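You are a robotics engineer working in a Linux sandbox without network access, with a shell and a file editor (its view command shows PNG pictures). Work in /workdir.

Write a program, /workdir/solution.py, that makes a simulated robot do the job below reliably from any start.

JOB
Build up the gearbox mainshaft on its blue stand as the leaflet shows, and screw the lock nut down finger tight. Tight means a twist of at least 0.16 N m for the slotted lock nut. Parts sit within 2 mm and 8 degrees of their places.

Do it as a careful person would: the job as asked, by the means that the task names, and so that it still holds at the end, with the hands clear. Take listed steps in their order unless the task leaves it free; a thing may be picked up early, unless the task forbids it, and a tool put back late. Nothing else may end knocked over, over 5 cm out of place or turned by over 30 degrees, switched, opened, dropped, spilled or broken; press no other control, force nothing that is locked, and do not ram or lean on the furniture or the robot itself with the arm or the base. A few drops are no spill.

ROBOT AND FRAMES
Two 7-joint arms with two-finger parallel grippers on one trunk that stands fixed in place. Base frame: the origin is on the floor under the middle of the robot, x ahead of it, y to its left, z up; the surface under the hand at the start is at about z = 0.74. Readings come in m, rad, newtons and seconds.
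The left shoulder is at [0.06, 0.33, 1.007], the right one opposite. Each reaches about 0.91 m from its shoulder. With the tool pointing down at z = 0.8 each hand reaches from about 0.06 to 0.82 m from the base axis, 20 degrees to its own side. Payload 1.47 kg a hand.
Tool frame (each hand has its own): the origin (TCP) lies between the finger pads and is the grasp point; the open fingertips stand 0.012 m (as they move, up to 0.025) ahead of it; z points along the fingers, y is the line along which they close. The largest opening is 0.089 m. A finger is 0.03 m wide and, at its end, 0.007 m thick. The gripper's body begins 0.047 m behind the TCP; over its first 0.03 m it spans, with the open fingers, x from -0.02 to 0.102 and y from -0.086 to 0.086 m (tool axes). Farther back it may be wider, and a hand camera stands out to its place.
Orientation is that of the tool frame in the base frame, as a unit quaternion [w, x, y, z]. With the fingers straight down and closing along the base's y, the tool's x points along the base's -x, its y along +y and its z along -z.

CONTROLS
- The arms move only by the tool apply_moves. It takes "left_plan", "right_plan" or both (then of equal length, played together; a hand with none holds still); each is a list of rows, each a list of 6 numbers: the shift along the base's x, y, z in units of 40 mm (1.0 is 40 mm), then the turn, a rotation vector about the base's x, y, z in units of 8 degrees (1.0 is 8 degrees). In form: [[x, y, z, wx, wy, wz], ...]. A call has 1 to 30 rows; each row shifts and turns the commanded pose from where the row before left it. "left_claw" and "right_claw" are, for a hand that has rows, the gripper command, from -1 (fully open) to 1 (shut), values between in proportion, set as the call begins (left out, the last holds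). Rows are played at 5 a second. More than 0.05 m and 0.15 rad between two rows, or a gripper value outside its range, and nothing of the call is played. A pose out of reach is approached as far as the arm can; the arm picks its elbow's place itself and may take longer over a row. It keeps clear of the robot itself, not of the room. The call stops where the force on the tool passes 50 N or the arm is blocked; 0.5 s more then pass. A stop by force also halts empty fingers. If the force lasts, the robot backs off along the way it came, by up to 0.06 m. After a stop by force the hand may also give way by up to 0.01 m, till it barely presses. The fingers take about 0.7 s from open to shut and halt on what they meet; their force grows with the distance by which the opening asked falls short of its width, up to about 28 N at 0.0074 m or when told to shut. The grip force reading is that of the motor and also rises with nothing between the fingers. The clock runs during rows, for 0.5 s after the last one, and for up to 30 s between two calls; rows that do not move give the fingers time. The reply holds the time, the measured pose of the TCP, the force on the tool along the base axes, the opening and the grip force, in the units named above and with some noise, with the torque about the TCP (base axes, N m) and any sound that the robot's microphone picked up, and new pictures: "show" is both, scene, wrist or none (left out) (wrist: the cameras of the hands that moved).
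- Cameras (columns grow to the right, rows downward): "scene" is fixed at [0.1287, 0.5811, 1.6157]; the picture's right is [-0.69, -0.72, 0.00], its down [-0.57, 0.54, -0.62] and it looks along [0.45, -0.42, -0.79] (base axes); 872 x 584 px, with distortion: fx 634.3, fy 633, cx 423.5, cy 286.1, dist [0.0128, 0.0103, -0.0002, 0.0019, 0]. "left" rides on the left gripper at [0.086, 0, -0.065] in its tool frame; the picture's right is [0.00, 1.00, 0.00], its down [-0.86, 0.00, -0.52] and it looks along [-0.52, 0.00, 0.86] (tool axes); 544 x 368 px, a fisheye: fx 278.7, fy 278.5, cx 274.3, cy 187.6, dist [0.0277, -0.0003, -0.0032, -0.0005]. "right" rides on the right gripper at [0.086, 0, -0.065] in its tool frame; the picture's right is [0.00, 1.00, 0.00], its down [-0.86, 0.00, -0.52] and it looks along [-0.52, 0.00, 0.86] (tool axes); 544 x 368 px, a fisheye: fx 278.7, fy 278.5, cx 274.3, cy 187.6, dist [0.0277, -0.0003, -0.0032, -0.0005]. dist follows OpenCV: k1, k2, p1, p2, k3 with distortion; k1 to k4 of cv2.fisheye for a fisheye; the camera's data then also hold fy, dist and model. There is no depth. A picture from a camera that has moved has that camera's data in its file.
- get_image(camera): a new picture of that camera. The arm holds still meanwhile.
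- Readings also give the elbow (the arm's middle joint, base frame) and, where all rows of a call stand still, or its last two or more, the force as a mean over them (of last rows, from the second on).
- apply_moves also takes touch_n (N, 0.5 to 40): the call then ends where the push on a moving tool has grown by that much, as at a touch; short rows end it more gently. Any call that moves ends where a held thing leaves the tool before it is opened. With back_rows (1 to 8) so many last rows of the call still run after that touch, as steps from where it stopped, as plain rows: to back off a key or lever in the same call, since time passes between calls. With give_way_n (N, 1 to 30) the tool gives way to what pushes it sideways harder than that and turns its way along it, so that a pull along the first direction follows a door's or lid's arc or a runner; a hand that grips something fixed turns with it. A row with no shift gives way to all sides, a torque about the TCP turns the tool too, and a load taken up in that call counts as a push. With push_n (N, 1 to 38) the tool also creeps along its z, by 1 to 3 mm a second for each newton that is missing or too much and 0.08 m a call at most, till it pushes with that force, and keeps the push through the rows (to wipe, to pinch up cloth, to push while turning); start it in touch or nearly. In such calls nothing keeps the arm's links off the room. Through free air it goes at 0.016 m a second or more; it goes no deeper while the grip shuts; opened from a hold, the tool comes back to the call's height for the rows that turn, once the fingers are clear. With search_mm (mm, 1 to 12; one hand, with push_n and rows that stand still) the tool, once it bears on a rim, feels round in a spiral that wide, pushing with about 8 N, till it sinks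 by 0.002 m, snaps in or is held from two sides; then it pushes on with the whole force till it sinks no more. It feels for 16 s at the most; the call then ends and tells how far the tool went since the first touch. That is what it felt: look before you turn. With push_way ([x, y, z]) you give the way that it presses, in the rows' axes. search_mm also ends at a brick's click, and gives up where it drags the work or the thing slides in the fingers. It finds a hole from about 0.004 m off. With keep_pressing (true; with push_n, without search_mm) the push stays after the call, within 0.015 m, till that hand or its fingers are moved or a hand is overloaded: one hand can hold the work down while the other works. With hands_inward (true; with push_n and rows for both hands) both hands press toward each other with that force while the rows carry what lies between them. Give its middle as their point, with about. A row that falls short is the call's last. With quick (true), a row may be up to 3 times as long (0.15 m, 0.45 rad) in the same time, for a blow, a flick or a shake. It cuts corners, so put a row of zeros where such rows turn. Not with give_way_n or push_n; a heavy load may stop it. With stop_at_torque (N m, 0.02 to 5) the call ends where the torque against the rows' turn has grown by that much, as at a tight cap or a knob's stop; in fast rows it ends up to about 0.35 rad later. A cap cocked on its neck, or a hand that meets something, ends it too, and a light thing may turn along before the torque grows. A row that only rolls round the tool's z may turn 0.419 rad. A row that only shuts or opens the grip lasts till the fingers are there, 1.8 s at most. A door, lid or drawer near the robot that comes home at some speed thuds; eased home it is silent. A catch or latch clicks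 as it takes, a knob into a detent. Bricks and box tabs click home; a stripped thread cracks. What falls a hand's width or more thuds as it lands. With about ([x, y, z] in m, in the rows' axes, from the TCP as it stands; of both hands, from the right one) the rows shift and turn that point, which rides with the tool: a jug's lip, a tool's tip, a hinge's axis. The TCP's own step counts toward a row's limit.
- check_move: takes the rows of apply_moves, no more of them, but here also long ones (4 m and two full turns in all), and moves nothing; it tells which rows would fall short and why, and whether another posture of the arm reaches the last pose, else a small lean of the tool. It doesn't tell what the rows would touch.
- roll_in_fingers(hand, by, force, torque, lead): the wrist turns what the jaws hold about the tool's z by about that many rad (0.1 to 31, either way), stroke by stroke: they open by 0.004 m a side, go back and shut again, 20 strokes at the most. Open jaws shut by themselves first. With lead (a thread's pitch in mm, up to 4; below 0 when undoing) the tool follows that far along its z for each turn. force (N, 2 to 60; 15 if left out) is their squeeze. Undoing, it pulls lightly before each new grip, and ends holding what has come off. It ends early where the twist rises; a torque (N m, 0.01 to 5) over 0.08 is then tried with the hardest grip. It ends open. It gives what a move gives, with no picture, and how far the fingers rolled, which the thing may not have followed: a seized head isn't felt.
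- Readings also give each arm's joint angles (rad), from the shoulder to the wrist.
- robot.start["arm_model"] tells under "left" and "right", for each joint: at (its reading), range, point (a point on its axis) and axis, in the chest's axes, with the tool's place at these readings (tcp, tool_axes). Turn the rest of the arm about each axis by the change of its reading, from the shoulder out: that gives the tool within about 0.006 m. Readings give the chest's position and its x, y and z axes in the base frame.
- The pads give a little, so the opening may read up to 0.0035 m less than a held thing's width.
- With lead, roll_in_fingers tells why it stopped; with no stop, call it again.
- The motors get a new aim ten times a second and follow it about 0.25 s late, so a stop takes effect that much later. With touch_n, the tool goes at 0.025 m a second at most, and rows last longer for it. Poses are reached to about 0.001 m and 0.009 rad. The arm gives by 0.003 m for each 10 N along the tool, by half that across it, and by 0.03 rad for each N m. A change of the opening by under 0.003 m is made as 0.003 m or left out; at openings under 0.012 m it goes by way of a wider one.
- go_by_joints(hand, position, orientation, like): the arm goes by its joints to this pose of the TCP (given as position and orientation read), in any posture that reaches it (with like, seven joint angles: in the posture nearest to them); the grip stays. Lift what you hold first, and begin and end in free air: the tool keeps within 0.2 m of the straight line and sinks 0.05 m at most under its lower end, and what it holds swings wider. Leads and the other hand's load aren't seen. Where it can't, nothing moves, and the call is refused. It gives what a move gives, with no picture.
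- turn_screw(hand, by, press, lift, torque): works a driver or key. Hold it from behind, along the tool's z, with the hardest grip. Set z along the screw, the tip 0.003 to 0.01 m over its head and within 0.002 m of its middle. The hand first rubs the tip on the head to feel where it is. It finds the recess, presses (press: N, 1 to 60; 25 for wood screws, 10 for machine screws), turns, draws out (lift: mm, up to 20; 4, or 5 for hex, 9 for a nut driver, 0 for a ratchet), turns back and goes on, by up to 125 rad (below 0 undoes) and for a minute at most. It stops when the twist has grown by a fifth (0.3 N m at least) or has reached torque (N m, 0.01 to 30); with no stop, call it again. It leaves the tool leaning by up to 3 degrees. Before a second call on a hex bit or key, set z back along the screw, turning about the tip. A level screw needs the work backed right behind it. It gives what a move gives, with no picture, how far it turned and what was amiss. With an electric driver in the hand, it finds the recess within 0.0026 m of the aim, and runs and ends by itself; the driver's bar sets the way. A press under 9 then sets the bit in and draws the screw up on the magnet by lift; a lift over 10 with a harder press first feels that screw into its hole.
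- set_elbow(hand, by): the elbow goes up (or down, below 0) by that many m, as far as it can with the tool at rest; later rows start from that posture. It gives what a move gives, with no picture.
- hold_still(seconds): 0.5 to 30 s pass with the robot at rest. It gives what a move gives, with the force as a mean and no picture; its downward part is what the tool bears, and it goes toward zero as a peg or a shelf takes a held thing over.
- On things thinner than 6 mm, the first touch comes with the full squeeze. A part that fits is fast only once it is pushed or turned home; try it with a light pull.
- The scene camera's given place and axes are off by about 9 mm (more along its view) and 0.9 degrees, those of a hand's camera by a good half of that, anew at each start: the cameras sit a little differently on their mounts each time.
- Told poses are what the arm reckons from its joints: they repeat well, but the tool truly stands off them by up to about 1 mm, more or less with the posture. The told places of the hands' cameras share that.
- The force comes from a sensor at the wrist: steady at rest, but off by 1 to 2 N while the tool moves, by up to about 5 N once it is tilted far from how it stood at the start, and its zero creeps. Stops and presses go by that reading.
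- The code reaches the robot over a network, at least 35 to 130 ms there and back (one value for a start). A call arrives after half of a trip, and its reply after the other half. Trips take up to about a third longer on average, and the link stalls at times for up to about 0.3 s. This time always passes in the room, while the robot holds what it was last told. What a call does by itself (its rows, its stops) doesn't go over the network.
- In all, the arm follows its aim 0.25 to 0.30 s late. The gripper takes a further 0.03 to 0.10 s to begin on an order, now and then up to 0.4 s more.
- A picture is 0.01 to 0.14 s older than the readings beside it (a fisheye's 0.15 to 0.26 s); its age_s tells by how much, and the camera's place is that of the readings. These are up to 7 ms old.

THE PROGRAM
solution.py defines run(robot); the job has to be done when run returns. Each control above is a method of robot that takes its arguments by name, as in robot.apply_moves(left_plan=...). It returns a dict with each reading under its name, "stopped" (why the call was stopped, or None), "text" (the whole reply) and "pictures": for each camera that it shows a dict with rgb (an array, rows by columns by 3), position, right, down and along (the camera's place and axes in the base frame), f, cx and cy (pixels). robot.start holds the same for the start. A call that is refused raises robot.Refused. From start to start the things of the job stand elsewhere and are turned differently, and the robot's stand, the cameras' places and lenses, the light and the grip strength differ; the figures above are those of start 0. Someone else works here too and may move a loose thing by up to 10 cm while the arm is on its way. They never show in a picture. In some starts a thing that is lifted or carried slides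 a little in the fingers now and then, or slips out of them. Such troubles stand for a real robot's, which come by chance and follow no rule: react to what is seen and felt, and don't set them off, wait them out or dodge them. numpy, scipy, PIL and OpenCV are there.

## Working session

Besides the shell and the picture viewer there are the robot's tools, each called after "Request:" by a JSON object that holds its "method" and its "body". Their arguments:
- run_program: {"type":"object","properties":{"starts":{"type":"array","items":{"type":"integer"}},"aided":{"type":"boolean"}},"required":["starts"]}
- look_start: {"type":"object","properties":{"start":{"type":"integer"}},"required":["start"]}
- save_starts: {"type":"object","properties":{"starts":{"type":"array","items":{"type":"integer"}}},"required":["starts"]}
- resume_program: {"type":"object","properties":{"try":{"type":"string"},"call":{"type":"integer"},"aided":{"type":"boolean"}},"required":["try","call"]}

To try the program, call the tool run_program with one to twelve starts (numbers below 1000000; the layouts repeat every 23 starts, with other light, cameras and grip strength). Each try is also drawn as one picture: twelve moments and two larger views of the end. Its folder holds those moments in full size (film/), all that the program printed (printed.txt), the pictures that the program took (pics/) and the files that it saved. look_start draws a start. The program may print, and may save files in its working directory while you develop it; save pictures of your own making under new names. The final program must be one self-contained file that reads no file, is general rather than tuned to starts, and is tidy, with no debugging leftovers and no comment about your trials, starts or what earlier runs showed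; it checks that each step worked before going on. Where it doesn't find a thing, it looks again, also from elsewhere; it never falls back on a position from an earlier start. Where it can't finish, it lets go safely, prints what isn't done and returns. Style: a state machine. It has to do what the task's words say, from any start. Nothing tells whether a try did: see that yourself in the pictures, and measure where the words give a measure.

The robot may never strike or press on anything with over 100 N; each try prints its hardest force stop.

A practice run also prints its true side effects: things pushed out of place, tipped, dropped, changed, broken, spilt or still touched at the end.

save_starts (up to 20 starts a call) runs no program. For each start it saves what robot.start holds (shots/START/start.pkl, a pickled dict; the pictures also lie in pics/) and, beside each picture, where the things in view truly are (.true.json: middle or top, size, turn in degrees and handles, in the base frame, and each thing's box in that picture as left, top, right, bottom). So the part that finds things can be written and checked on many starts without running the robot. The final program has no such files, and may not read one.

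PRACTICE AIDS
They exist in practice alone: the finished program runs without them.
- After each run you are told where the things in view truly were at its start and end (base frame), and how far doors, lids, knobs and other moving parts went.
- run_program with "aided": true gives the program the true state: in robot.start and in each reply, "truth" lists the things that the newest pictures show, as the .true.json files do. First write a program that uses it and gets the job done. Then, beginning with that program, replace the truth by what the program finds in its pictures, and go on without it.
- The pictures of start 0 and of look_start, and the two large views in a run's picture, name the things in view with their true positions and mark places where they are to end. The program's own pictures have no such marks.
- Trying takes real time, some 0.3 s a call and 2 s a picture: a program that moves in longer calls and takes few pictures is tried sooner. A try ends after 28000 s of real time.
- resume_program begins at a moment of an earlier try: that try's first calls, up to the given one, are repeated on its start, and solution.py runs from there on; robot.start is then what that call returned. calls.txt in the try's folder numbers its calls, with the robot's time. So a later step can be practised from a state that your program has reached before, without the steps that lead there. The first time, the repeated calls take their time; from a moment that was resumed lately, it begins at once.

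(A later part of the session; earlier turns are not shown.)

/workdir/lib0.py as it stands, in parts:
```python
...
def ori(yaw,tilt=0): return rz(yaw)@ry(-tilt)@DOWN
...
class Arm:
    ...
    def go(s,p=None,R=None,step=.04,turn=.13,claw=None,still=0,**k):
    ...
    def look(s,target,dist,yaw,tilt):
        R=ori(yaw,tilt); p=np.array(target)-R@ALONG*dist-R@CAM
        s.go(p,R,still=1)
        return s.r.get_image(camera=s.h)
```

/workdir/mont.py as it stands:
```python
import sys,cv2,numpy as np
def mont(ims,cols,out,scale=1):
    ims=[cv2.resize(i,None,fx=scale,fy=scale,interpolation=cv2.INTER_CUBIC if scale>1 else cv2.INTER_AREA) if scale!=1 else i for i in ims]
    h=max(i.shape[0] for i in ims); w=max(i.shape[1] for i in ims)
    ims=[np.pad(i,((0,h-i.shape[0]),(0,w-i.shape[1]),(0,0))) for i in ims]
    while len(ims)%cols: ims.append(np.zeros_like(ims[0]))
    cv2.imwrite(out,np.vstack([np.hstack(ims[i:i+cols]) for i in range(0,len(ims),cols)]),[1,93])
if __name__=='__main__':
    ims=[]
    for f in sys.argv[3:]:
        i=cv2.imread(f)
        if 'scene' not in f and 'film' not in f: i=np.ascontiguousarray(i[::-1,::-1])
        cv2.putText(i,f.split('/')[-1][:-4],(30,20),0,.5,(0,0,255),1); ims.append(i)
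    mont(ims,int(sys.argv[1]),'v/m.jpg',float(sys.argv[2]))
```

View /workdir/v/m.jpg

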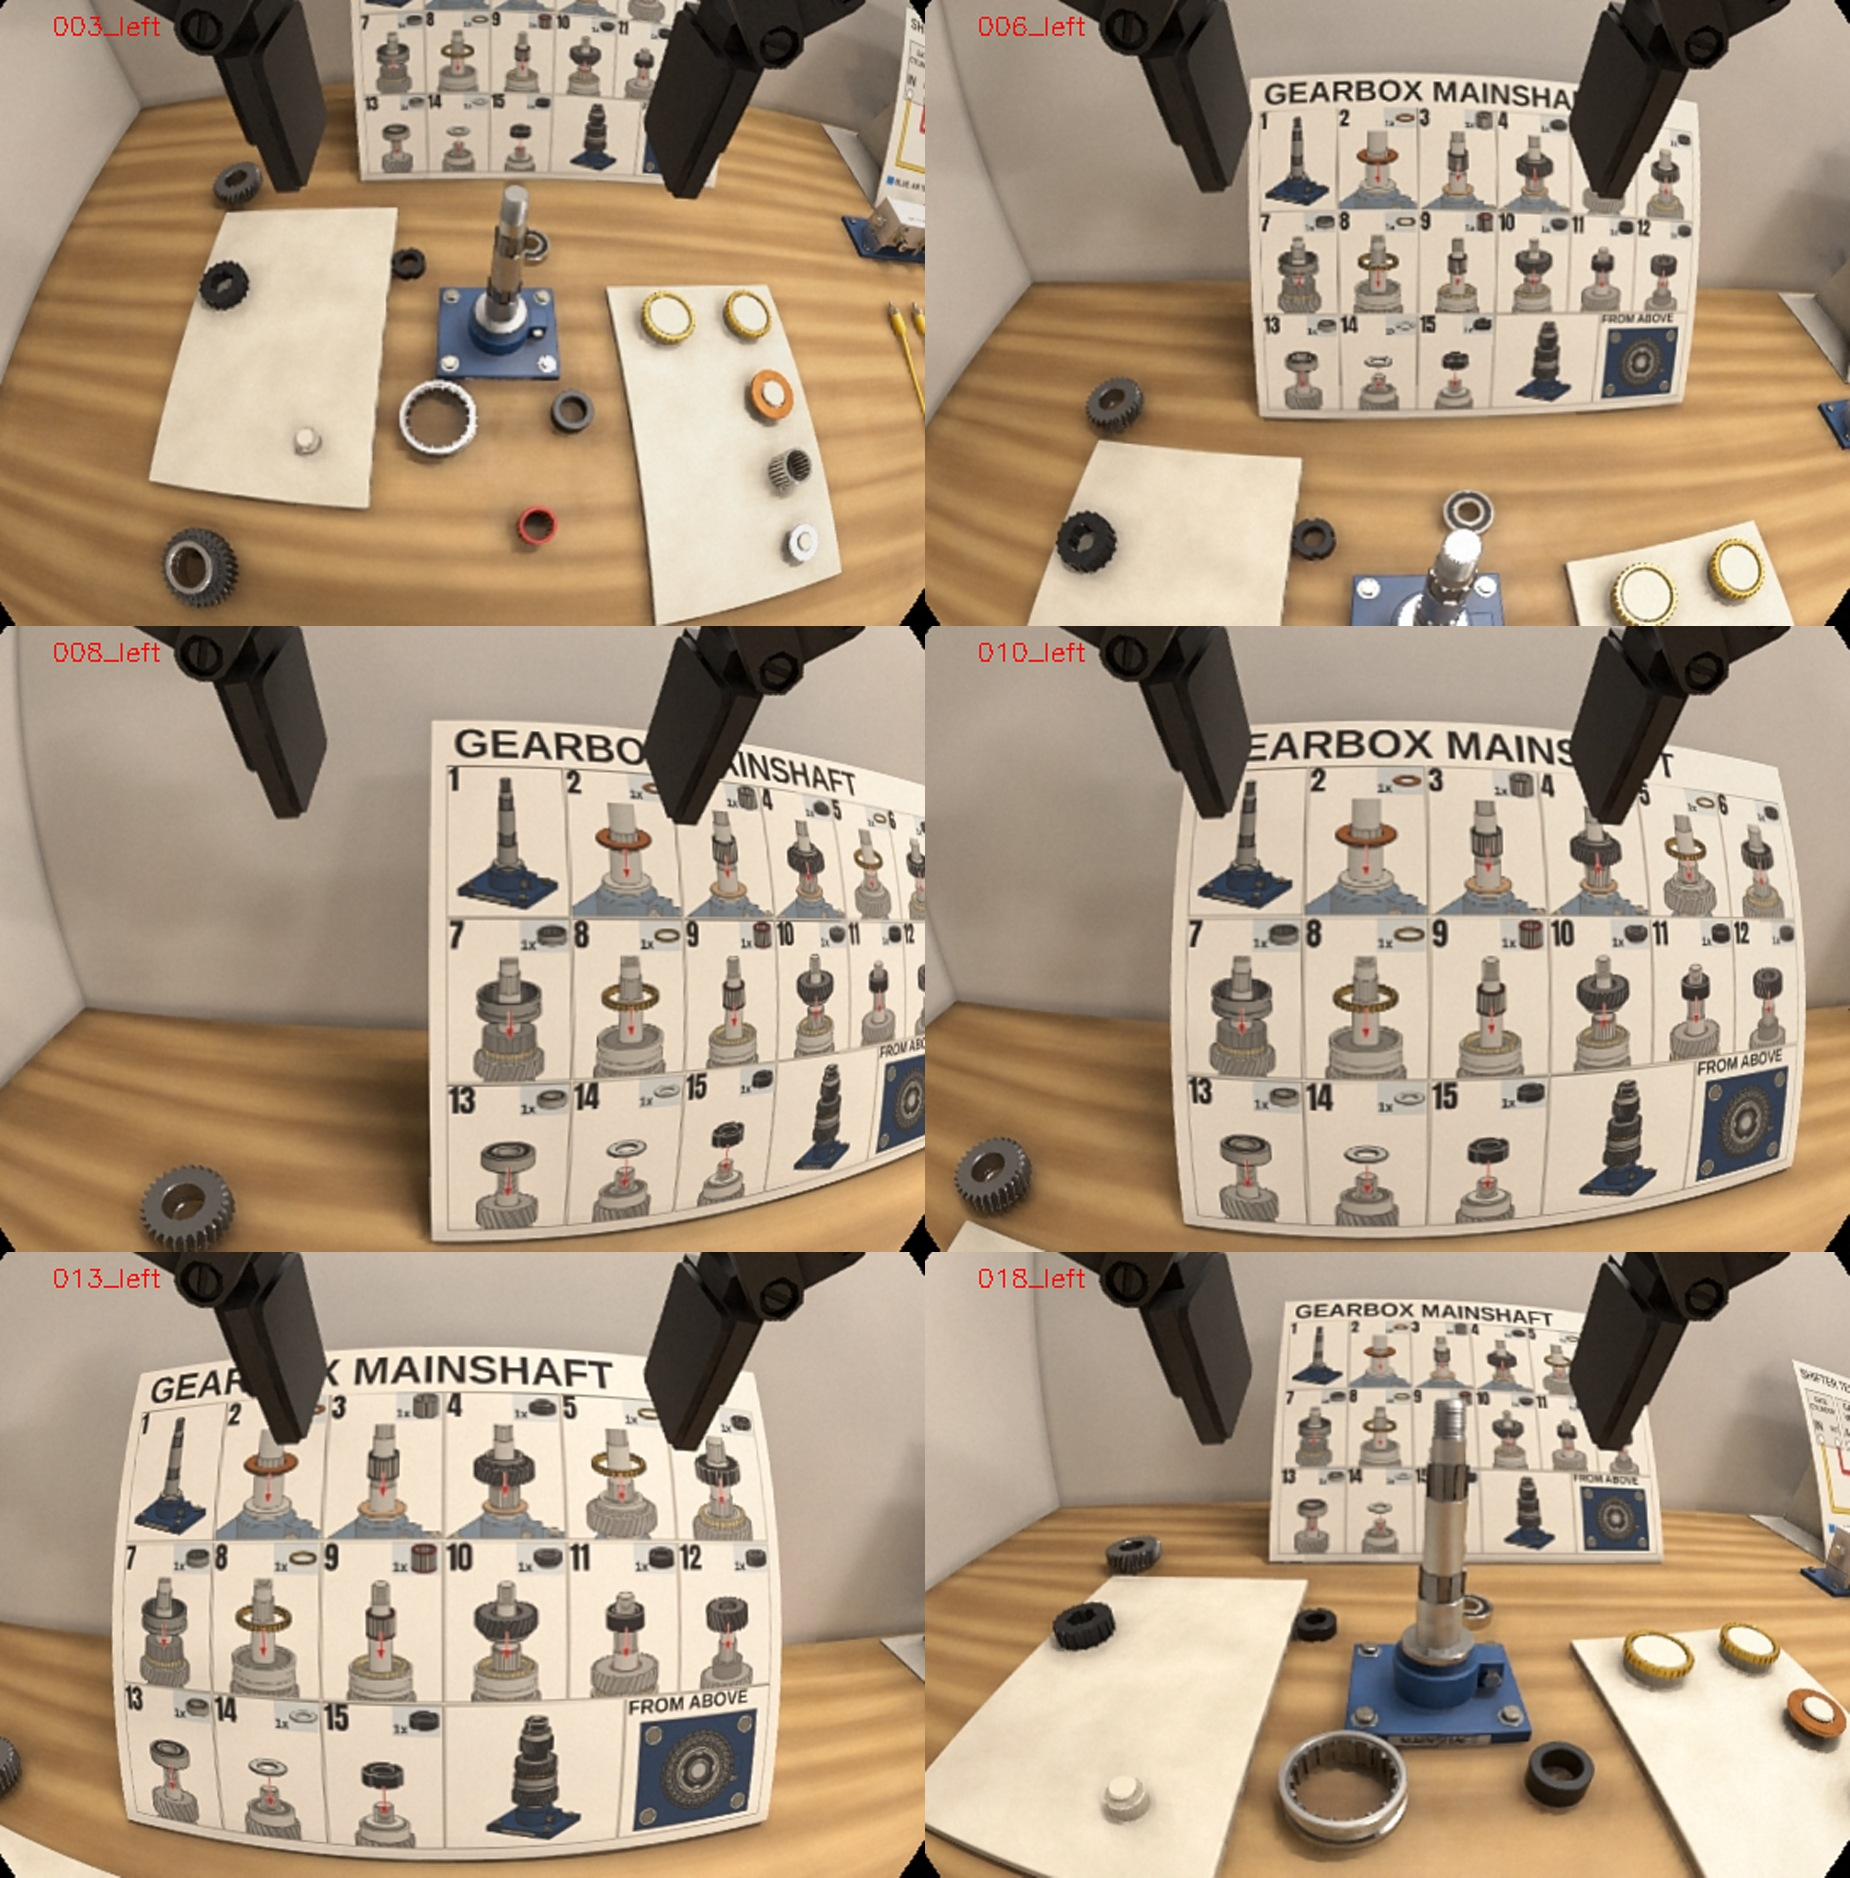

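```bash
cd /workdir; cat > cam.py <<'E'
import numpy as np, cv2, json
class Cam:
    def __init__(s,d):
        if isinstance(d,str):
            f=d[:-4] if d.endswith('.png') else d
            d=json.load(open(f+'.json')); d['rgb']=cv2.imread(f+'.png')[...,::-1].copy()
        s.d=d; s.rgb=d['rgb']; s.p=np.array(d['position'],float)
        M=np.array([d['right'],d['down'],d['along']],float).T
        u,_,v=np.linalg.svd(M); s.R=u@v
        s.f=np.array([d['f'],d.get('fy',d['f'])]); s.c=np.array([d['cx'],d['cy']]); s.k=np.array(d['dist']); s.fish=d['model']=='fisheye'
    def px(s,P):
        q=(np.asarray(P,float)-s.p)@s.R
        if s.fish:
            r=np.hypot(q[...,0],q[...,1])+1e-12; t=np.arctan2(r,q[...,2]); t2=t*t; k=s.k
            return q[...,:2]*(t*(1+t2*(k[0]+t2*(k[1]+t2*(k[2]+t2*k[3]))))/r)[...,None]*s.f+s.c
        x=q[...,0]/q[...,2]; y=q[...,1]/q[...,2]; r=x*x+y*y; k=s.k; g=1+r*(k[0]+r*(k[1]+r*k[4]))
        return np.stack([x*g+2*k[2]*x*y+k[3]*(r+2*x*x),y*g+k[2]*(r+2*y*y)+2*k[3]*x*y],-1)*s.f+s.c
    def ray(s,uv):
        m=(np.asarray(uv,float)-s.c)/s.f; d=np.linalg.norm(m,axis=-1)+1e-12; t=d.copy(); k=s.k
        for _ in range(8):
            t2=t*t; t=d/(1+t2*(k[0]+t2*(k[1]+t2*(k[2]+t2*k[3]))))
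        return np.concatenate([m*(np.sin(t)/d)[...,None],np.cos(t)[...,None]],-1)@s.R.T
    def plane(s,o,ex,ey,w,h,res):
        a=(np.arange(int(w/res))+.5)*res-w/2; b=(np.arange(int(h/res))+.5)*res-h/2
        P=np.array(o)+a[None,:,None]*np.array(ex)+b[:,None,None]*np.array(ey)
        uv=s.px(P).astype(np.float32)
        return cv2.remap(s.rgb,uv[...,0],uv[...,1],cv2.INTER_CUBIC)
    def facing(s,o,w,h,res):
        o=np.array(o,float); d=o-s.p; d[2]=0; d/=np.linalg.norm(d)
        return s.plane(o,np.cross(d,[0,0,1]),[0,0,-1],w,h,res)
    def top(s,o,w,res): return s.plane(o,[0,-1,0],[-1,0,0],w,w,res)
def bgr(i): return np.ascontiguousarray(i[...,::-1])
E
python3 - <<'E'
from cam import *
a=Cam('runs/003_start0/pics/003_left');b=Cam('runs/003_start0/pics/018_left');c=Cam('runs/003_start0/pics/006_left')
def un(x,y): return np.array([543-x/1.7,367-y/1.7])
obs=[(a,un(516,194)),(b,un(1451-925,1402-1252)),(c,un(1462-925,546))]
A=0;B=0
for k,uv in obs:
    r=k.ray(uv); M=np.eye(3)-np.outer(r,r); A=A+M; B=B+M@k.p
print(np.linalg.solve(A,B))
E
```

```text
[0.6457186  0.16816211 0.91544225]
```

```bash
cd /workdir; cat > solution.py <<'E'
import sys,os
sys.path.insert(0,'/workdir')
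from lib0 import *
def run(robot):
    L=Arm(robot,'left'); R=Arm(robot,'right')
    R.go([.3,-.35,1.1],ori(0))
    S=np.array([.6457,.168,0])
    def pic(tag): 
        r=robot.get_image(camera='left'); print(tag,r['text'][-200:])
    # from the side
    for z,d,tilt in ((.90,.14,45),(.85,.14,45),(.81,.14,40)):
        L.look(S+[0,0,z],d,0,tilt)
    L.go([.55,.17,1.0]); 
    # from above
    L.look(S+[0,0,.915],.135,0,-25)
    L.look(S+[0,0,.915],.135,0,0)
    L.go([.6,.2,1.0],ori(0))
    for c,yaw in (([.42,.412,.76],60),([.68,.441,.76],60),([.80,.471,.76],60),([.354,.231,.755],0),([.474,.151,.76],0)):
        L.go([*c[:2],.95],ori(yaw))
        L.look(c,.125,yaw,0)
        L.look(c,.16,yaw,-20)
        L.go([*c[:2],.95],ori(yaw))
    L.go([.53,.23,.95],ori(0))
    L.look([.545,.226,.76],.15,0,0)
    L.go([.53,.23,1.0],ori(0))
    L.go([.712,.28,1.0],ori(0))
    L.look([.712,.28,.75],.15,0,0)
    L.go([.712,.28,1.0],ori(0))
    for c in ([.649,.0,.76],[.569,-.072,.76],[.434,-.078,.76]):
        L.go([*c[:2],1.0],ori(0))
        L.look(c,.125,0,0)
        L.look(c,.14,0,35)
        L.go([*c[:2],1.0],ori(0))
E
```

```text
(no output)
```

Request:
{"method": "run_program", "body": {"starts": [0]}}

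```text
start 0: the program ran to its end; ended at 90 s after 69 calls; force stops 0; side effects: none; picture: runs/004_start0/film.png
truly, at the start (base frame, m): bronze thrust washer middle [0.569, -0.072, 0.759], turned -88.0 degrees; large needle bearing middle [0.499, -0.073, 0.761], turned 48.0 degrees; large gear middle [0.42, 0.412, 0.753], turned 16.0 degrees; brass synchro ring middle [0.649, 0.021, 0.761], turned -88.0 degrees; splined hub middle [0.68, 0.441, 0.756], turned 151.0 degrees; grooved sleeve middle [0.558, 0.226, 0.75], turned 153.0 degrees; brass synchro ring middle [0.652, -0.069, 0.761], turned -88.0 degrees; small needle bearing middle [0.474, 0.151, 0.752], turned 167.0 degrees; medium gear middle [0.822, 0.471, 0.752], turned 168.0 degrees; black spacer middle [0.565, 0.118, 0.747], turned 68.0 degrees; small gear middle [0.354, 0.231, 0.749], turned 14.0 degrees; ball bearing middle [0.734, 0.143, 0.746], turned -108.0 degrees; steel washer middle [0.434, -0.078, 0.759], turned -88.0 degrees; slotted lock nut middle [0.712, 0.26, 0.746], turned 101.0 degrees
truly, at the end (base frame, m): bronze thrust washer middle [0.569, -0.072, 0.759], turned -88.0 degrees; large needle bearing middle [0.499, -0.073, 0.761], turned 48.0 degrees; large gear middle [0.42, 0.412, 0.753], turned 16.0 degrees; brass synchro ring middle [0.649, 0.021, 0.761], turned -88.0 degrees; splined hub middle [0.68, 0.441, 0.756], turned 151.0 degrees; grooved sleeve middle [0.558, 0.226, 0.75], turned 153.0 degrees; brass synchro ring middle [0.652, -0.069, 0.761], turned -88.0 degrees; small needle bearing middle [0.474, 0.151, 0.752], turned 167.0 degrees; medium gear middle [0.822, 0.471, 0.752], turned 168.0 degrees; black spacer middle [0.565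, 0.118, 0.747], turned 68.0 degrees; small gear middle [0.354, 0.231, 0.749], turned 14.0 degrees; ball bearing middle [0.734, 0.143, 0.746], turned -108.0 degrees; steel washer middle [0.434, -0.078, 0.759], turned -88.0 degrees; slotted lock nut middle [0.712, 0.26, 0.746], turned 101.0 degrees; parts board middle [0.542, -0.028, 0.751], turned -88.0 degrees; yellow hose middle [0.558, -0.343, 0.743]
3, -0.026, 2.492, -0.227, 0.581, -2.707]
left t 61.0 [0.712 0.28  1.   ] err [-32.2  -6.5 -11.5] [ -0.12 -25.41  -0.12] F [-0.2, -0.7, 0.5] w 0.0888 q [0.232, 0.213, -0.141, 1.881, -0.019, 0.609, -3.03]
left t 62.9 [0.7205 0.28   0.8134] err [-32.7  -6.9 -11.8] [  0.   -25.65  -0.12] F [0.3, -0.6, -0.1] w 0.0888 q [0.019, 0.552, 0.054, 1.979, -0.311, 0.175, -2.791]
left t 64.5 [0.712 0.28  1.   ] err [-32.7  -7.1 -12.1] [  0.   -25.54  -0.23] F [0.1, -0.6, -0.4] w 0.0888 q [-0.112, 0.215, 0.229, 1.885, -0.157, 0.611, -2.936]
left t 67.5 [0.649 0.    1.   ] err [-32.   -6.5 -11.7] [  0.   -25.54  -0.12] F [0.1, -0.4, 0.4] w 0.0888 q [0.335, 0.365, 0.323, 1.656, -0.506, 0.826, -2.239]
left t 70.0 [0.6704 0.     0.802 ] err [-32.2  -7.2 -12. ] [  0.   -25.54  -0.12] F [0.1, -0.4, 0.1] w 0.0888 q [0.436, 0.703, 0.138, 1.696, -0.744, 0.459, -1.993]
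left t 71.8 [0.6287 0.     0.8128] err [-32.   -7.3 -11.9] [ -0.04 -25.41  -0.26] F [0.0, -1.2, 0.4] w 0.0888 q [1.14, 0.668, -0.513, 1.934, -1.983, 0.445, -0.447]
left t 74.3 [0.649 0.    1.   ] err [-31.7  -6.6 -12.3] [ -0.12 -25.29   0.12] F [0.0, -0.7, 0.0] w 0.0888 q [0.606, 0.351, 0.002, 1.66, -0.351, 0.792, -2.328]
left t 76.2 [ 0.569 -0.072  1.   ] err [-31.8  -6.5 -12.1] [ -0.12 -25.29   0.12] F [0.1, -0.5, 0.0] w 0.0888 q [0.75, 0.305, 0.051, 1.709, -0.436, 0.859, -2.1]
left t 78.1 [ 0.5904 -0.072   0.802 ] err [-31.3  -6.9 -12. ] [  0.   -25.29   0.12] F [0.2, -0.5, 0.2] w 0.0888 q [0.789, 0.646, -0.066, 1.778, -0.602, 0.457, -1.888]
left t 80.0 [ 0.5487 -0.072   0.8128] err [-30.8  -7.  -11.6] [ -0.11 -25.26  -0.03] F [0.1, -1.3, 0.4] w 0.0888 q [1.616, 0.782, -0.822, 1.976, -1.541, 0.361, -0.581]
left t 82.4 [ 0.569 -0.072  1.   ] err [-31.9  -7.5 -12.5] [ -0.12 -25.18  -0.12] F [0.1, -0.4, 0.0] w 0.0888 q [1.04, 0.314, -0.279, 1.716, -0.3, 0.827, -2.185]
left t 84.5 [ 0.434 -0.078  1.   ] err [-31.2  -6.5 -11.7] [ -0.12 -25.18   0.  ] F [0.0, -0.5, 0.1] w 0.0888 q [1.189, 0.049, -0.19, 2.019, -0.469, 0.88, -1.873]
left t 86.4 [ 0.4554 -0.078   0.802 ] err [-31.2  -6.5 -12.3] [ -0.12 -25.18   0.  ] F [0.2, -0.6, 0.3] w 0.0888 q [1.197, 0.442, -0.3, 2.129, -0.627, 0.389, -1.641]
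left t 88.2 [ 0.4137 -0.078   0.8128] err [-30.3  -6.8 -11.7] [  0.03 -25.26  -0.11] F [0.3, -1.4, 0.2] w 0.0888 q [1.922, 0.599, -0.777, 2.222, -1.396, 0.602, -0.581]
left t 89.9 [ 0.434 -0.078  1.   ] err [-31.2  -6.4 -12. ] [ -0.35 -25.29  -0.35] F [0.4, -0.7, 0.2] w 0.0888 q [1.634, 0.056, -0.644, 2.028, -0.438, 0.86, -1.899]
```

```bash
cd /workdir; head -42 runs/004_start0/printed.txt | cut -c1-190; python3 mont.py 3 1.2 $(ls runs/004_start0/pics/*left.png | tail -n +2| head -12)
```

```text
right t 2.5 [ 0.3  -0.35  1.1 ] err [0.4 0.7 0.5] [ 0.   -0.11  0.11] F [-0.2, 0.1, -0.2] w 0.0888 q [0.871, -0.986, -0.483, 2.276, -0.407, 1.777, -2.642]
left t 5.1 [0.6166 0.168  0.9485] err [-0.2  0.4  0.3] [ 0.04  0.08 -0.11] F [0.1, -0.7, 0.3] w 0.0888 q [0.696, 0.11, -0.485, 2.234, -1.199, 0.122, -1.756]
left t 6.3 [0.6166 0.168  0.8985] err [0.2 0.5 0.5] [ 0.04  0.08 -0.11] F [0.0, -0.7, 0.3] w 0.0888 q [0.78, 0.258, -0.607, 2.162, -1.602, 0.028, -1.304]
left t 7.5 [0.6209 0.168  0.8608] err [-0.2  0.3  0.2] [-0.11 -0.13 -0.04] F [0.1, -0.7, 0.2] w 0.0888 q [0.707, 0.354, -0.546, 2.155, -1.37, -0.023, -1.513]
left t 9.7 [0.55 0.17 1.  ] err [ 0.4 -0.2  0.8] [-0.11 -0.13 -0.04] F [0.1, -0.7, 0.4] w 0.0888 q [0.679, -0.211, -0.346, 2.403, -0.834, 0.368, -2.122]
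left t 12.9 [0.6818 0.168  0.954 ] err [-20.1   0.4   7.3] [ 0.02 -9.6   0.11] F [0.2, 0.1, -0.2] w 0.0888 q [0.295, 1.056, -0.274, 0.421, 0.291, 1.943, -2.943]
left t 15.5 [0.662  0.168  0.9656] err [-20.7   0.9   6.2] [-0.11 -9.52 -0.23] F [-0.1, -0.4, 0.0] w 0.0888 q [0.574, 0.344, -0.339, 1.651, 0.086, 1.007, -2.922]
left t 16.6 [0.6 0.2 1. ] err [-21.2   0.8   7.4] [-0.23 -9.64 -0.23] F [-0.3, -0.5, 0.5] w 0.0888 q [0.597, 0.075, -0.349, 1.887, -0.014, 1.021, -2.887]
left t 19.0 [0.42  0.412 0.95 ] err [-21.9   1.5   6.6] [ 7.96 -5.07  0.23] F [0.3, 0.1, 0.2] w 0.0888 q [0.276, -0.536, -0.407, 2.553, -0.394, 1.019, -1.981]
left t 20.6 [0.4307 0.4306 0.802 ] err [-20.4   0.7   6. ] [ 8.1  -4.86  0.23] F [0.1, 0.0, 0.1] w 0.0888 q [0.278, -0.108, -0.555, 2.709, -0.41, 0.436, -2.004]
left t 22.0 [0.4339 0.436  0.8265] err [-20.7   1.3   6. ] [ 7.92 -4.95  0.09] F [0.0, -0.1, -0.1] w 0.0888 q [0.33, -0.014, -0.682, 2.457, 0.154, 0.841, -2.559]
left t 23.6 [0.42  0.412 0.95 ] err [-20.6   0.6   7.2] [ 8.48 -5.04  0.13] F [-0.3, -0.4, 0.0] w 0.0888 q [0.239, -0.525, -0.367, 2.553, -0.38, 1.011, -1.993]
left t 26.3 [0.68  0.441 0.95 ] err [-21.7   1.3   7.6] [ 8.42 -4.94 -0.03] F [0.0, 0.0, 0.0] w 0.0888 q [0.202, 0.424, -0.421, 1.583, 0.045, 1.056, -2.29]
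left t 28.6 [0.6907 0.4596 0.802 ] err [-20.4   0.6   7.5] [ 8.42 -4.94 -0.03] F [-0.2, 0.0, 0.3] w 0.0888 q [0.141, 0.658, -0.377, 1.674, 0.141, 0.74, -2.344]
left t 30.2 [0.6939 0.465  0.8265] err [-21.    0.3   7.4] [ 8.21 -4.81 -0.12] F [0.0, -0.2, 0.0] w 0.0888 q [-0.11, 0.798, -0.234, 1.265, 0.311, 1.243, -2.505]
left t 31.7 [0.68  0.441 0.95 ] err [-21.5   1.1   6.6] [ 8.3  -4.74 -0.03] F [0.0, 0.2, -0.5] w 0.0888 q [0.173, 0.422, -0.384, 1.581, 0.031, 1.058, -2.283]
left t 33.3 [0.8   0.471 0.95 ] err [-30.1  -1.4   6.4] [ 8.15 -4.7  -0.03] F [0.0, 0.1, -0.1] w 0.0888 q [-0.086, 1.101, -0.302, 0.422, 0.147, 1.525, -2.306]
left t 34.8 [0.8107 0.4896 0.802 ] err [-30.1  -1.6   6.7] [ 8.2  -4.8  -0.03] F [0.0, -0.2, -0.1] w 0.0888 q [-0.049, 1.138, -0.314, 0.796, 0.175, 1.124, -2.332]
left t 36.2 [0.8139 0.495  0.8265] err [-32.9  -5.9 -11.4] [ 22.11 -12.8   -0.04] F [0.1, -0.3, 0.1] w 0.0888 q [-0.138, 1.318, -0.279, 0.414, 0.204, 1.36, -2.332]
left t 38.7 [0.8   0.471 0.95 ] err [-33.1  -6.3 -13.4] [ 21.82 -12.61  -0.14] F [-0.1, 0.0, 0.2] w 0.0888 q [0.255, 0.796, -0.56, 1.204, 0.049, 0.953, -2.225]
left t 42.6 [0.354 0.231 0.95 ] err [-33.   -6.9 -11.8] [  0.12 -25.41   0.  ] F [0.0, -0.5, 0.0] w 0.0888 q [0.808, -1.077, -0.295, 2.993, -0.656, 0.925, -2.196]
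left t 44.5 [0.3754 0.231  0.797 ] err [-32.8  -7.4 -11.8] [ -0.35 -25.29  -0.12] F [0.0, -0.2, 0.3] w 0.0888 q [0.347, -0.176, -0.176, 2.904, -1.852, 0.101, -1.145]
left t 46.0 [0.3818 0.231  0.8215] err [-32.6  -7.4 -11.7] [ -0.15 -25.62  -0.21] F [0.0, 0.0, 0.0] w 0.0888 q [0.853, -0.325, -0.569, 2.875, -0.436, 0.487, -2.464]
left t 47.5 [0.354 0.231 0.95 ] err [-32.5  -6.3 -12.5] [ -0.35 -25.54  -0.12] F [-0.3, -0.4, 0.1] w 0.0888 q [0.719, -1.068, -0.223, 3.009, -0.569, 0.874, -2.269]
left t 49.6 [0.474 0.151 0.95 ] err [-33.2  -6.  -10.8] [ -0.35 -25.41  -0.12] F [0.1, -0.5, 0.0] w 0.0888 q [0.773, -0.356, -0.264, 2.602, -0.581, 0.559, -2.189]
left t 51.2 [0.4954 0.151  0.802 ] err [-32.6  -6.2 -12.3] [ -0.35 -25.41  -0.12] F [0.0, -0.8, -0.1] w 0.0888 q [0.644, 0.168, -0.302, 2.531, -1.257, 0.099, -1.552]
left t 53.5 [0.5018 0.151  0.8265] err [-32.4  -6.2 -12.4] [ -0.25 -25.16  -0.07] F [0.1, -0.2, -0.1] w 0.0888 q [0.37, 0.141, 0.063, 2.389, -0.087, 0.529, -2.637]
left t 54.9 [0.474 0.151 0.95 ] err [-32.8  -6.5 -12.7] [  0.   -25.65  -0.12] F [0.2, -0.3, 0.0] w 0.0888 q [0.379, -0.346, 0.131, 2.621, -0.36, 0.496, -2.346]
left t 56.0 [0.53 0.23 0.95] err [-32.4  -6.7 -11.4] [ -0.12 -25.54  -0.23] F [0.0, -0.6, -0.1] w 0.0888 q [0.34, -0.269, -0.086, 2.569, -0.314, 0.426, -2.634]
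left t 57.6 [0.5535 0.226  0.8234] err [-32.5  -7.1 -12.3] [  0.   -25.54  -0.23] F [0.1, -0.4, 0.2] w 0.0888 q [0.29, 0.164, -0.152, 2.508, -0.908, 0.047, -2.1]
left t 59.4 [0.53 0.23 1.  ] err [-32.9  -6.6 -11.7] [ -0.12 -25.65  -0.12] F [0.0, -0.7, 0.2] w 0.0888 q [0.3, -0.353, -0.026, 2.492, -0.227, 0.581, -2.707]
left t 61.0 [0.712 0.28  1.   ] err [-32.2  -6.5 -11.5] [ -0.12 -25.41  -0.12] F [-0.2, -0.7, 0.5] w 0.0888 q [0.232, 0.213, -0.141, 1.881, -0.019, 0.609, -3.03]
left t 62.9 [0.7205 0.28   0.8134] err [-32.7  -6.9 -11.8] [  0.   -25.65  -0.12] F [0.3, -0.6, -0.1] w 0.0888 q [0.019, 0.552, 0.054, 1.979, -0.311, 0.175, -2.791]
left t 64.5 [0.712 0.28  1.   ] err [-32.7  -7.1 -12.1] [  0.   -25.54  -0.23] F [0.1, -0.6, -0.4] w 0.0888 q [-0.112, 0.215, 0.229, 1.885, -0.157, 0.611, -2.936]
left t 67.5 [0.649 0.    1.   ] err [-32.   -6.5 -11.7] [  0.   -25.54  -0.12] F [0.1, -0.4, 0.4] w 0.0888 q [0.335, 0.365, 0.323, 1.656, -0.506, 0.826, -2.239]
left t 70.0 [0.6704 0.     0.802 ] err [-32.2  -7.2 -12. ] [  0.   -25.54  -0.12] F [0.1, -0.4, 0.1] w 0.0888 q [0.436, 0.703, 0.138, 1.696, -0.744, 0.459, -1.993]
left t 71.8 [0.6287 0.     0.8128] err [-32.   -7.3 -11.9] [ -0.04 -25.41  -0.26] F [0.0, -1.2, 0.4] w 0.0888 q [1.14, 0.668, -0.513, 1.934, -1.983, 0.445, -0.447]
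left t 74.3 [0.649 0.    1.   ] err [-31.7  -6.6 -12.3] [ -0.12 -25.29   0.12] F [0.0, -0.7, 0.0] w 0.0888 q [0.606, 0.351, 0.002, 1.66, -0.351, 0.792, -2.328]
left t 76.2 [ 0.569 -0.072  1.   ] err [-31.8  -6.5 -12.1] [ -0.12 -25.29   0.12] F [0.1, -0.5, 0.0] w 0.0888 q [0.75, 0.305, 0.051, 1.709, -0.436, 0.859, -2.1]
left t 78.1 [ 0.5904 -0.072   0.802 ] err [-31.3  -6.9 -12. ] [  0.   -25.29   0.12] F [0.2, -0.5, 0.2] w 0.0888 q [0.789, 0.646, -0.066, 1.778, -0.602, 0.457, -1.888]
left t 80.0 [ 0.5487 -0.072   0.8128] err [-30.8  -7.  -11.6] [ -0.11 -25.26  -0.03] F [0.1, -1.3, 0.4] w 0.0888 q [1.616, 0.782, -0.822, 1.976, -1.541, 0.361, -0.581]
left t 82.4 [ 0.569 -0.072  1.   ] err [-31.9  -7.5 -12.5] [ -0.12 -25.18  -0.12] F [0.1, -0.4, 0.0] w 0.0888 q [1.04, 0.314, -0.279, 1.716, -0.3, 0.827, -2.185]
```

View /workdir/v/m.jpg

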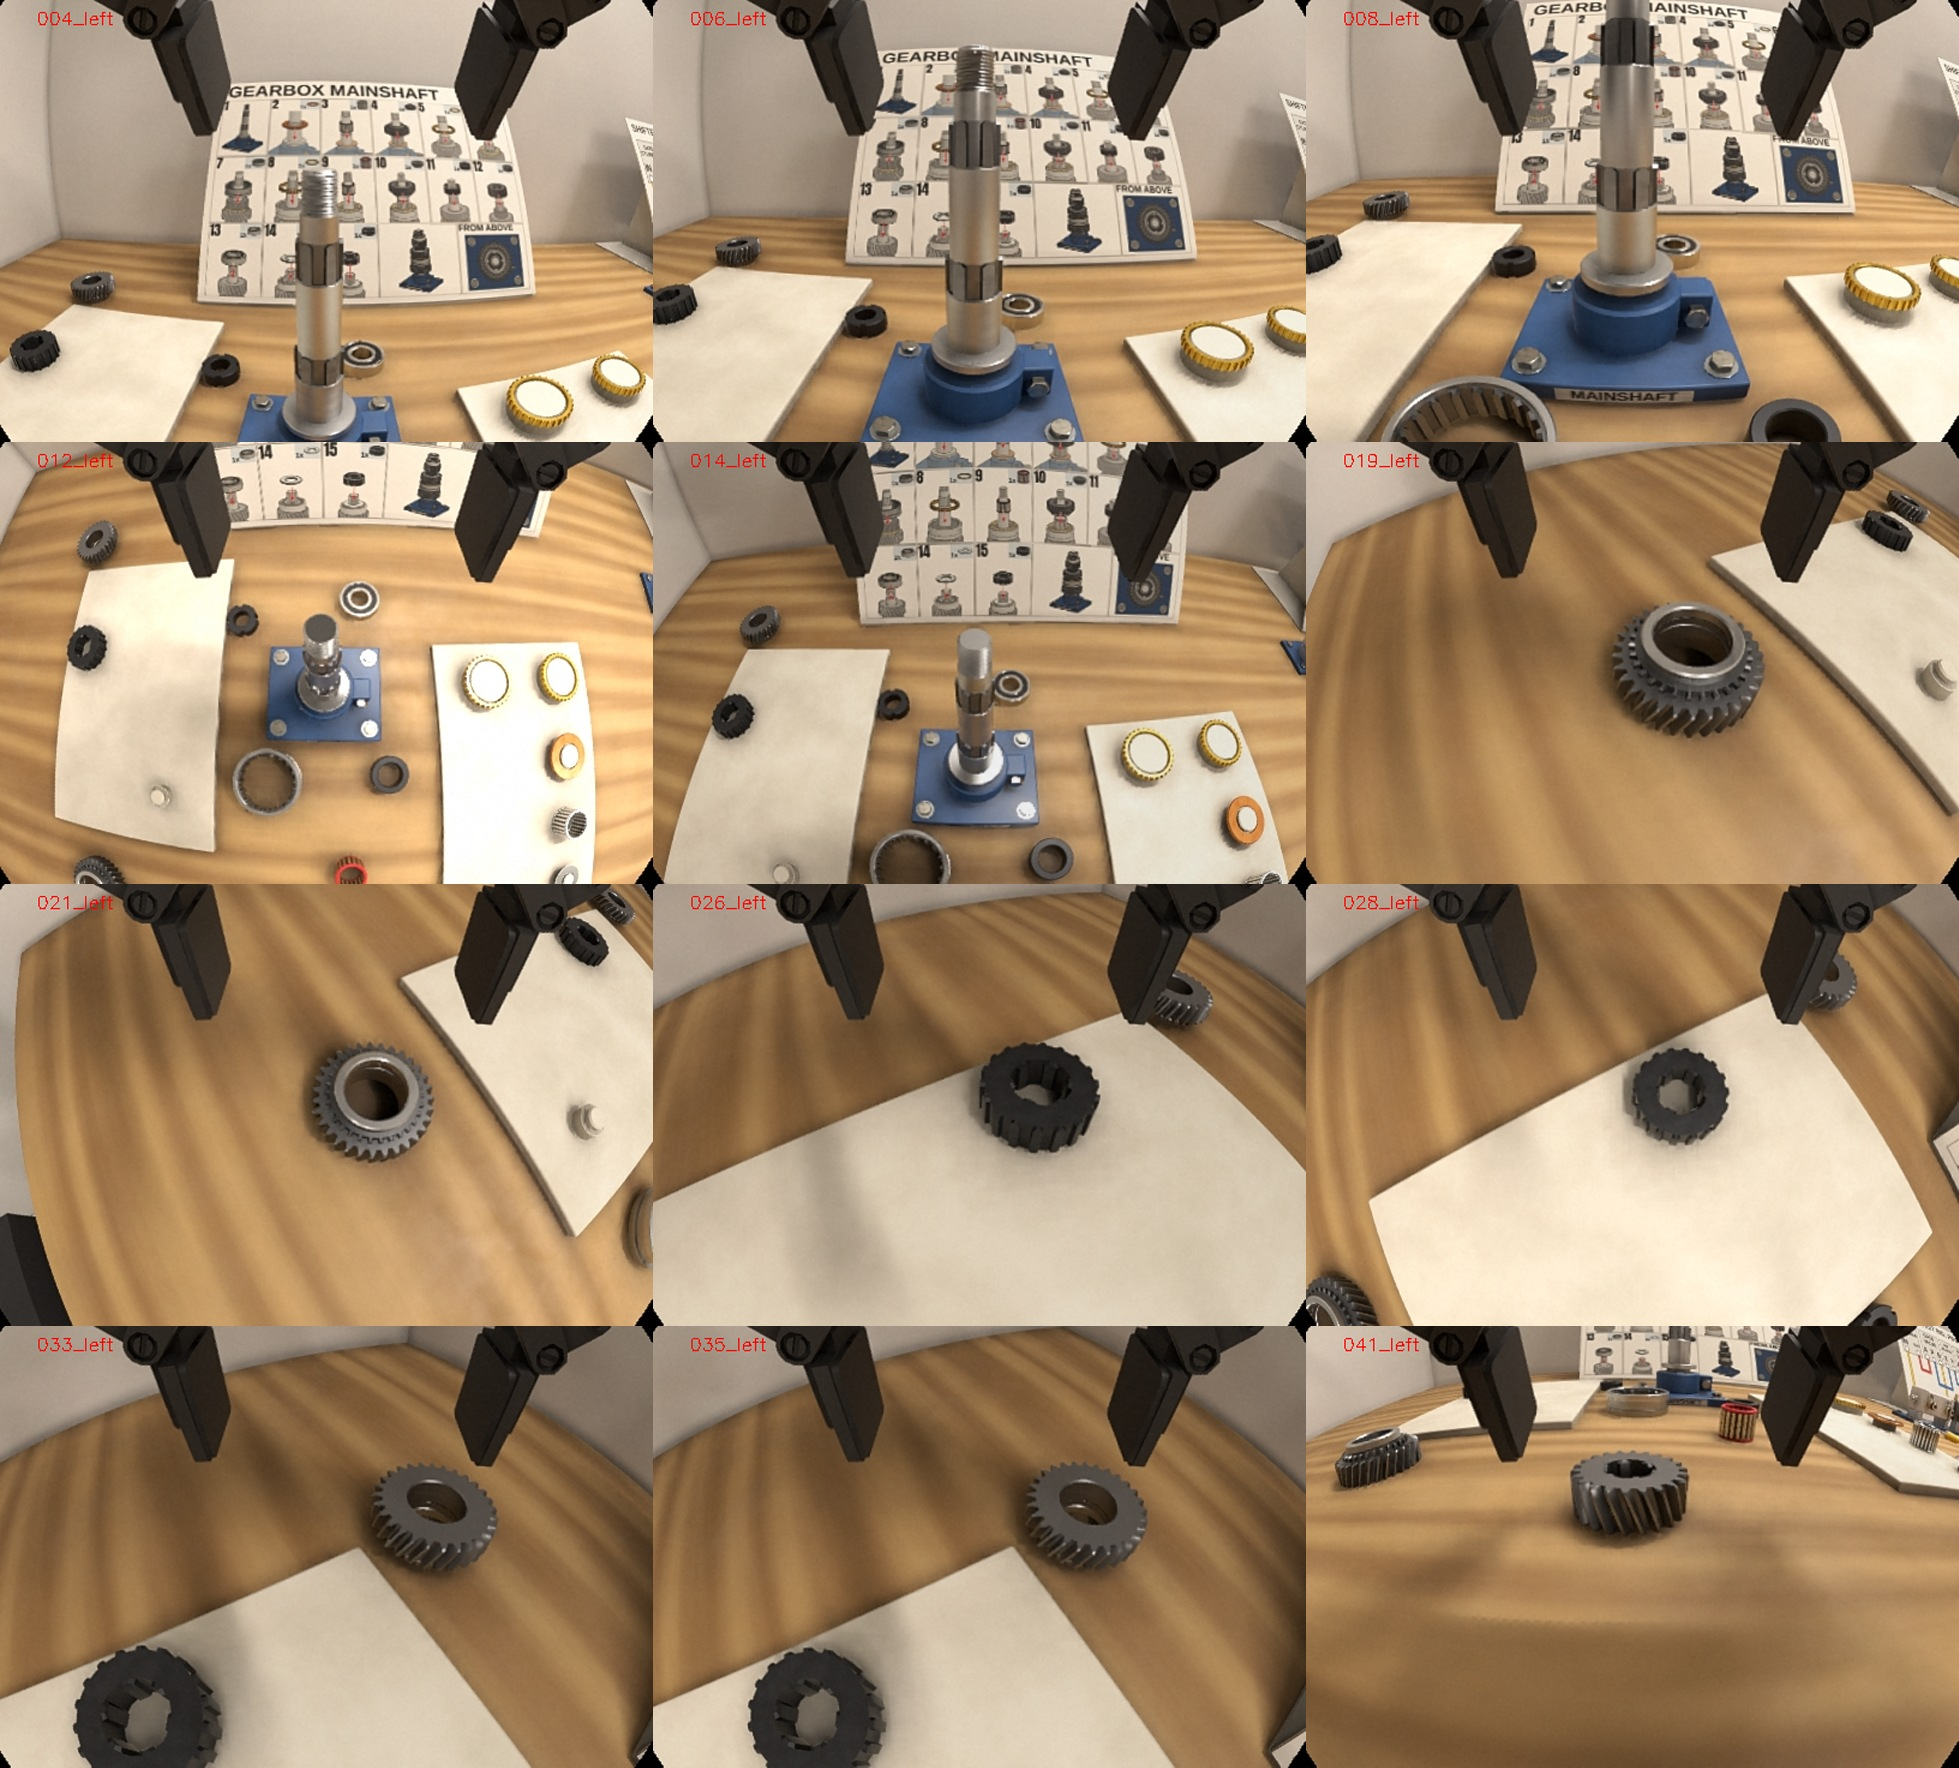

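```bash
cd /workdir; python3 - <<'E'
from cam import *
from mont import mont
d='runs/004_start0/pics/'
ims=[]
for n in ('004','006','008'):
    c=Cam(d+n+'_left'); print(c.p)
    res=.000125
    im=bgr(c.facing([.6457,.168,.84],.07,.18,res))
    for z in range(750,931,5):
        y=int((.93-z/1000)/res); cv2.line(im,(0,y),(25 if z%10==0 else 12,y),(0,0,255),1)
        if z%10==0: cv2.putText(im,str(z),(28,y+4),0,.5,(0,0,255),1)
    for x in range(-30,31,5):
        X=int((x/1000+.035)/res)
        for y in range(0,1440,40): cv2.line(im,(X,y),(X,y+3),(0,255,0),1)
    ims.append(im)
mont(ims,3,'v/m.jpg')
ims=[]
for n,o in (('019',[.42,.412,.766]),('021',[.42,.412,.766]),('026',[.68,.441,.764]),('028',[.68,.441,.764]),('033',[.822,.471,.764]),('043',[.354,.231,.758]),('055',[.558,.226,.761]),('060',[.712,.26,.752])):
    try: c=Cam(d+n+'_left')
    except Exception as e: print(e); continue
    ims.append(bgr(c.top(o,.08,.0002)))
mont(ims,4,'v/m2.jpg')
E
ls runs/004_start0/pics/*left.png | xargs -n1 basename | tr '\n' ' '
```

```text
[0.5093 0.1686 0.9333]
[0.5095 0.1687 0.8835]
[0.5128 0.1685 0.8543]
000_left.png 004_left.png 006_left.png 008_left.png 012_left.png 014_left.png 019_left.png 021_left.png 026_left.png 028_left.png 033_left.png 035_left.png 041_left.png 043_left.png 048_left.png 050_left.png 055_left.png 060_left.png 065_left.png 067_left.png 072_left.png 075_left.png 080_left.png 082_left.png 
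```

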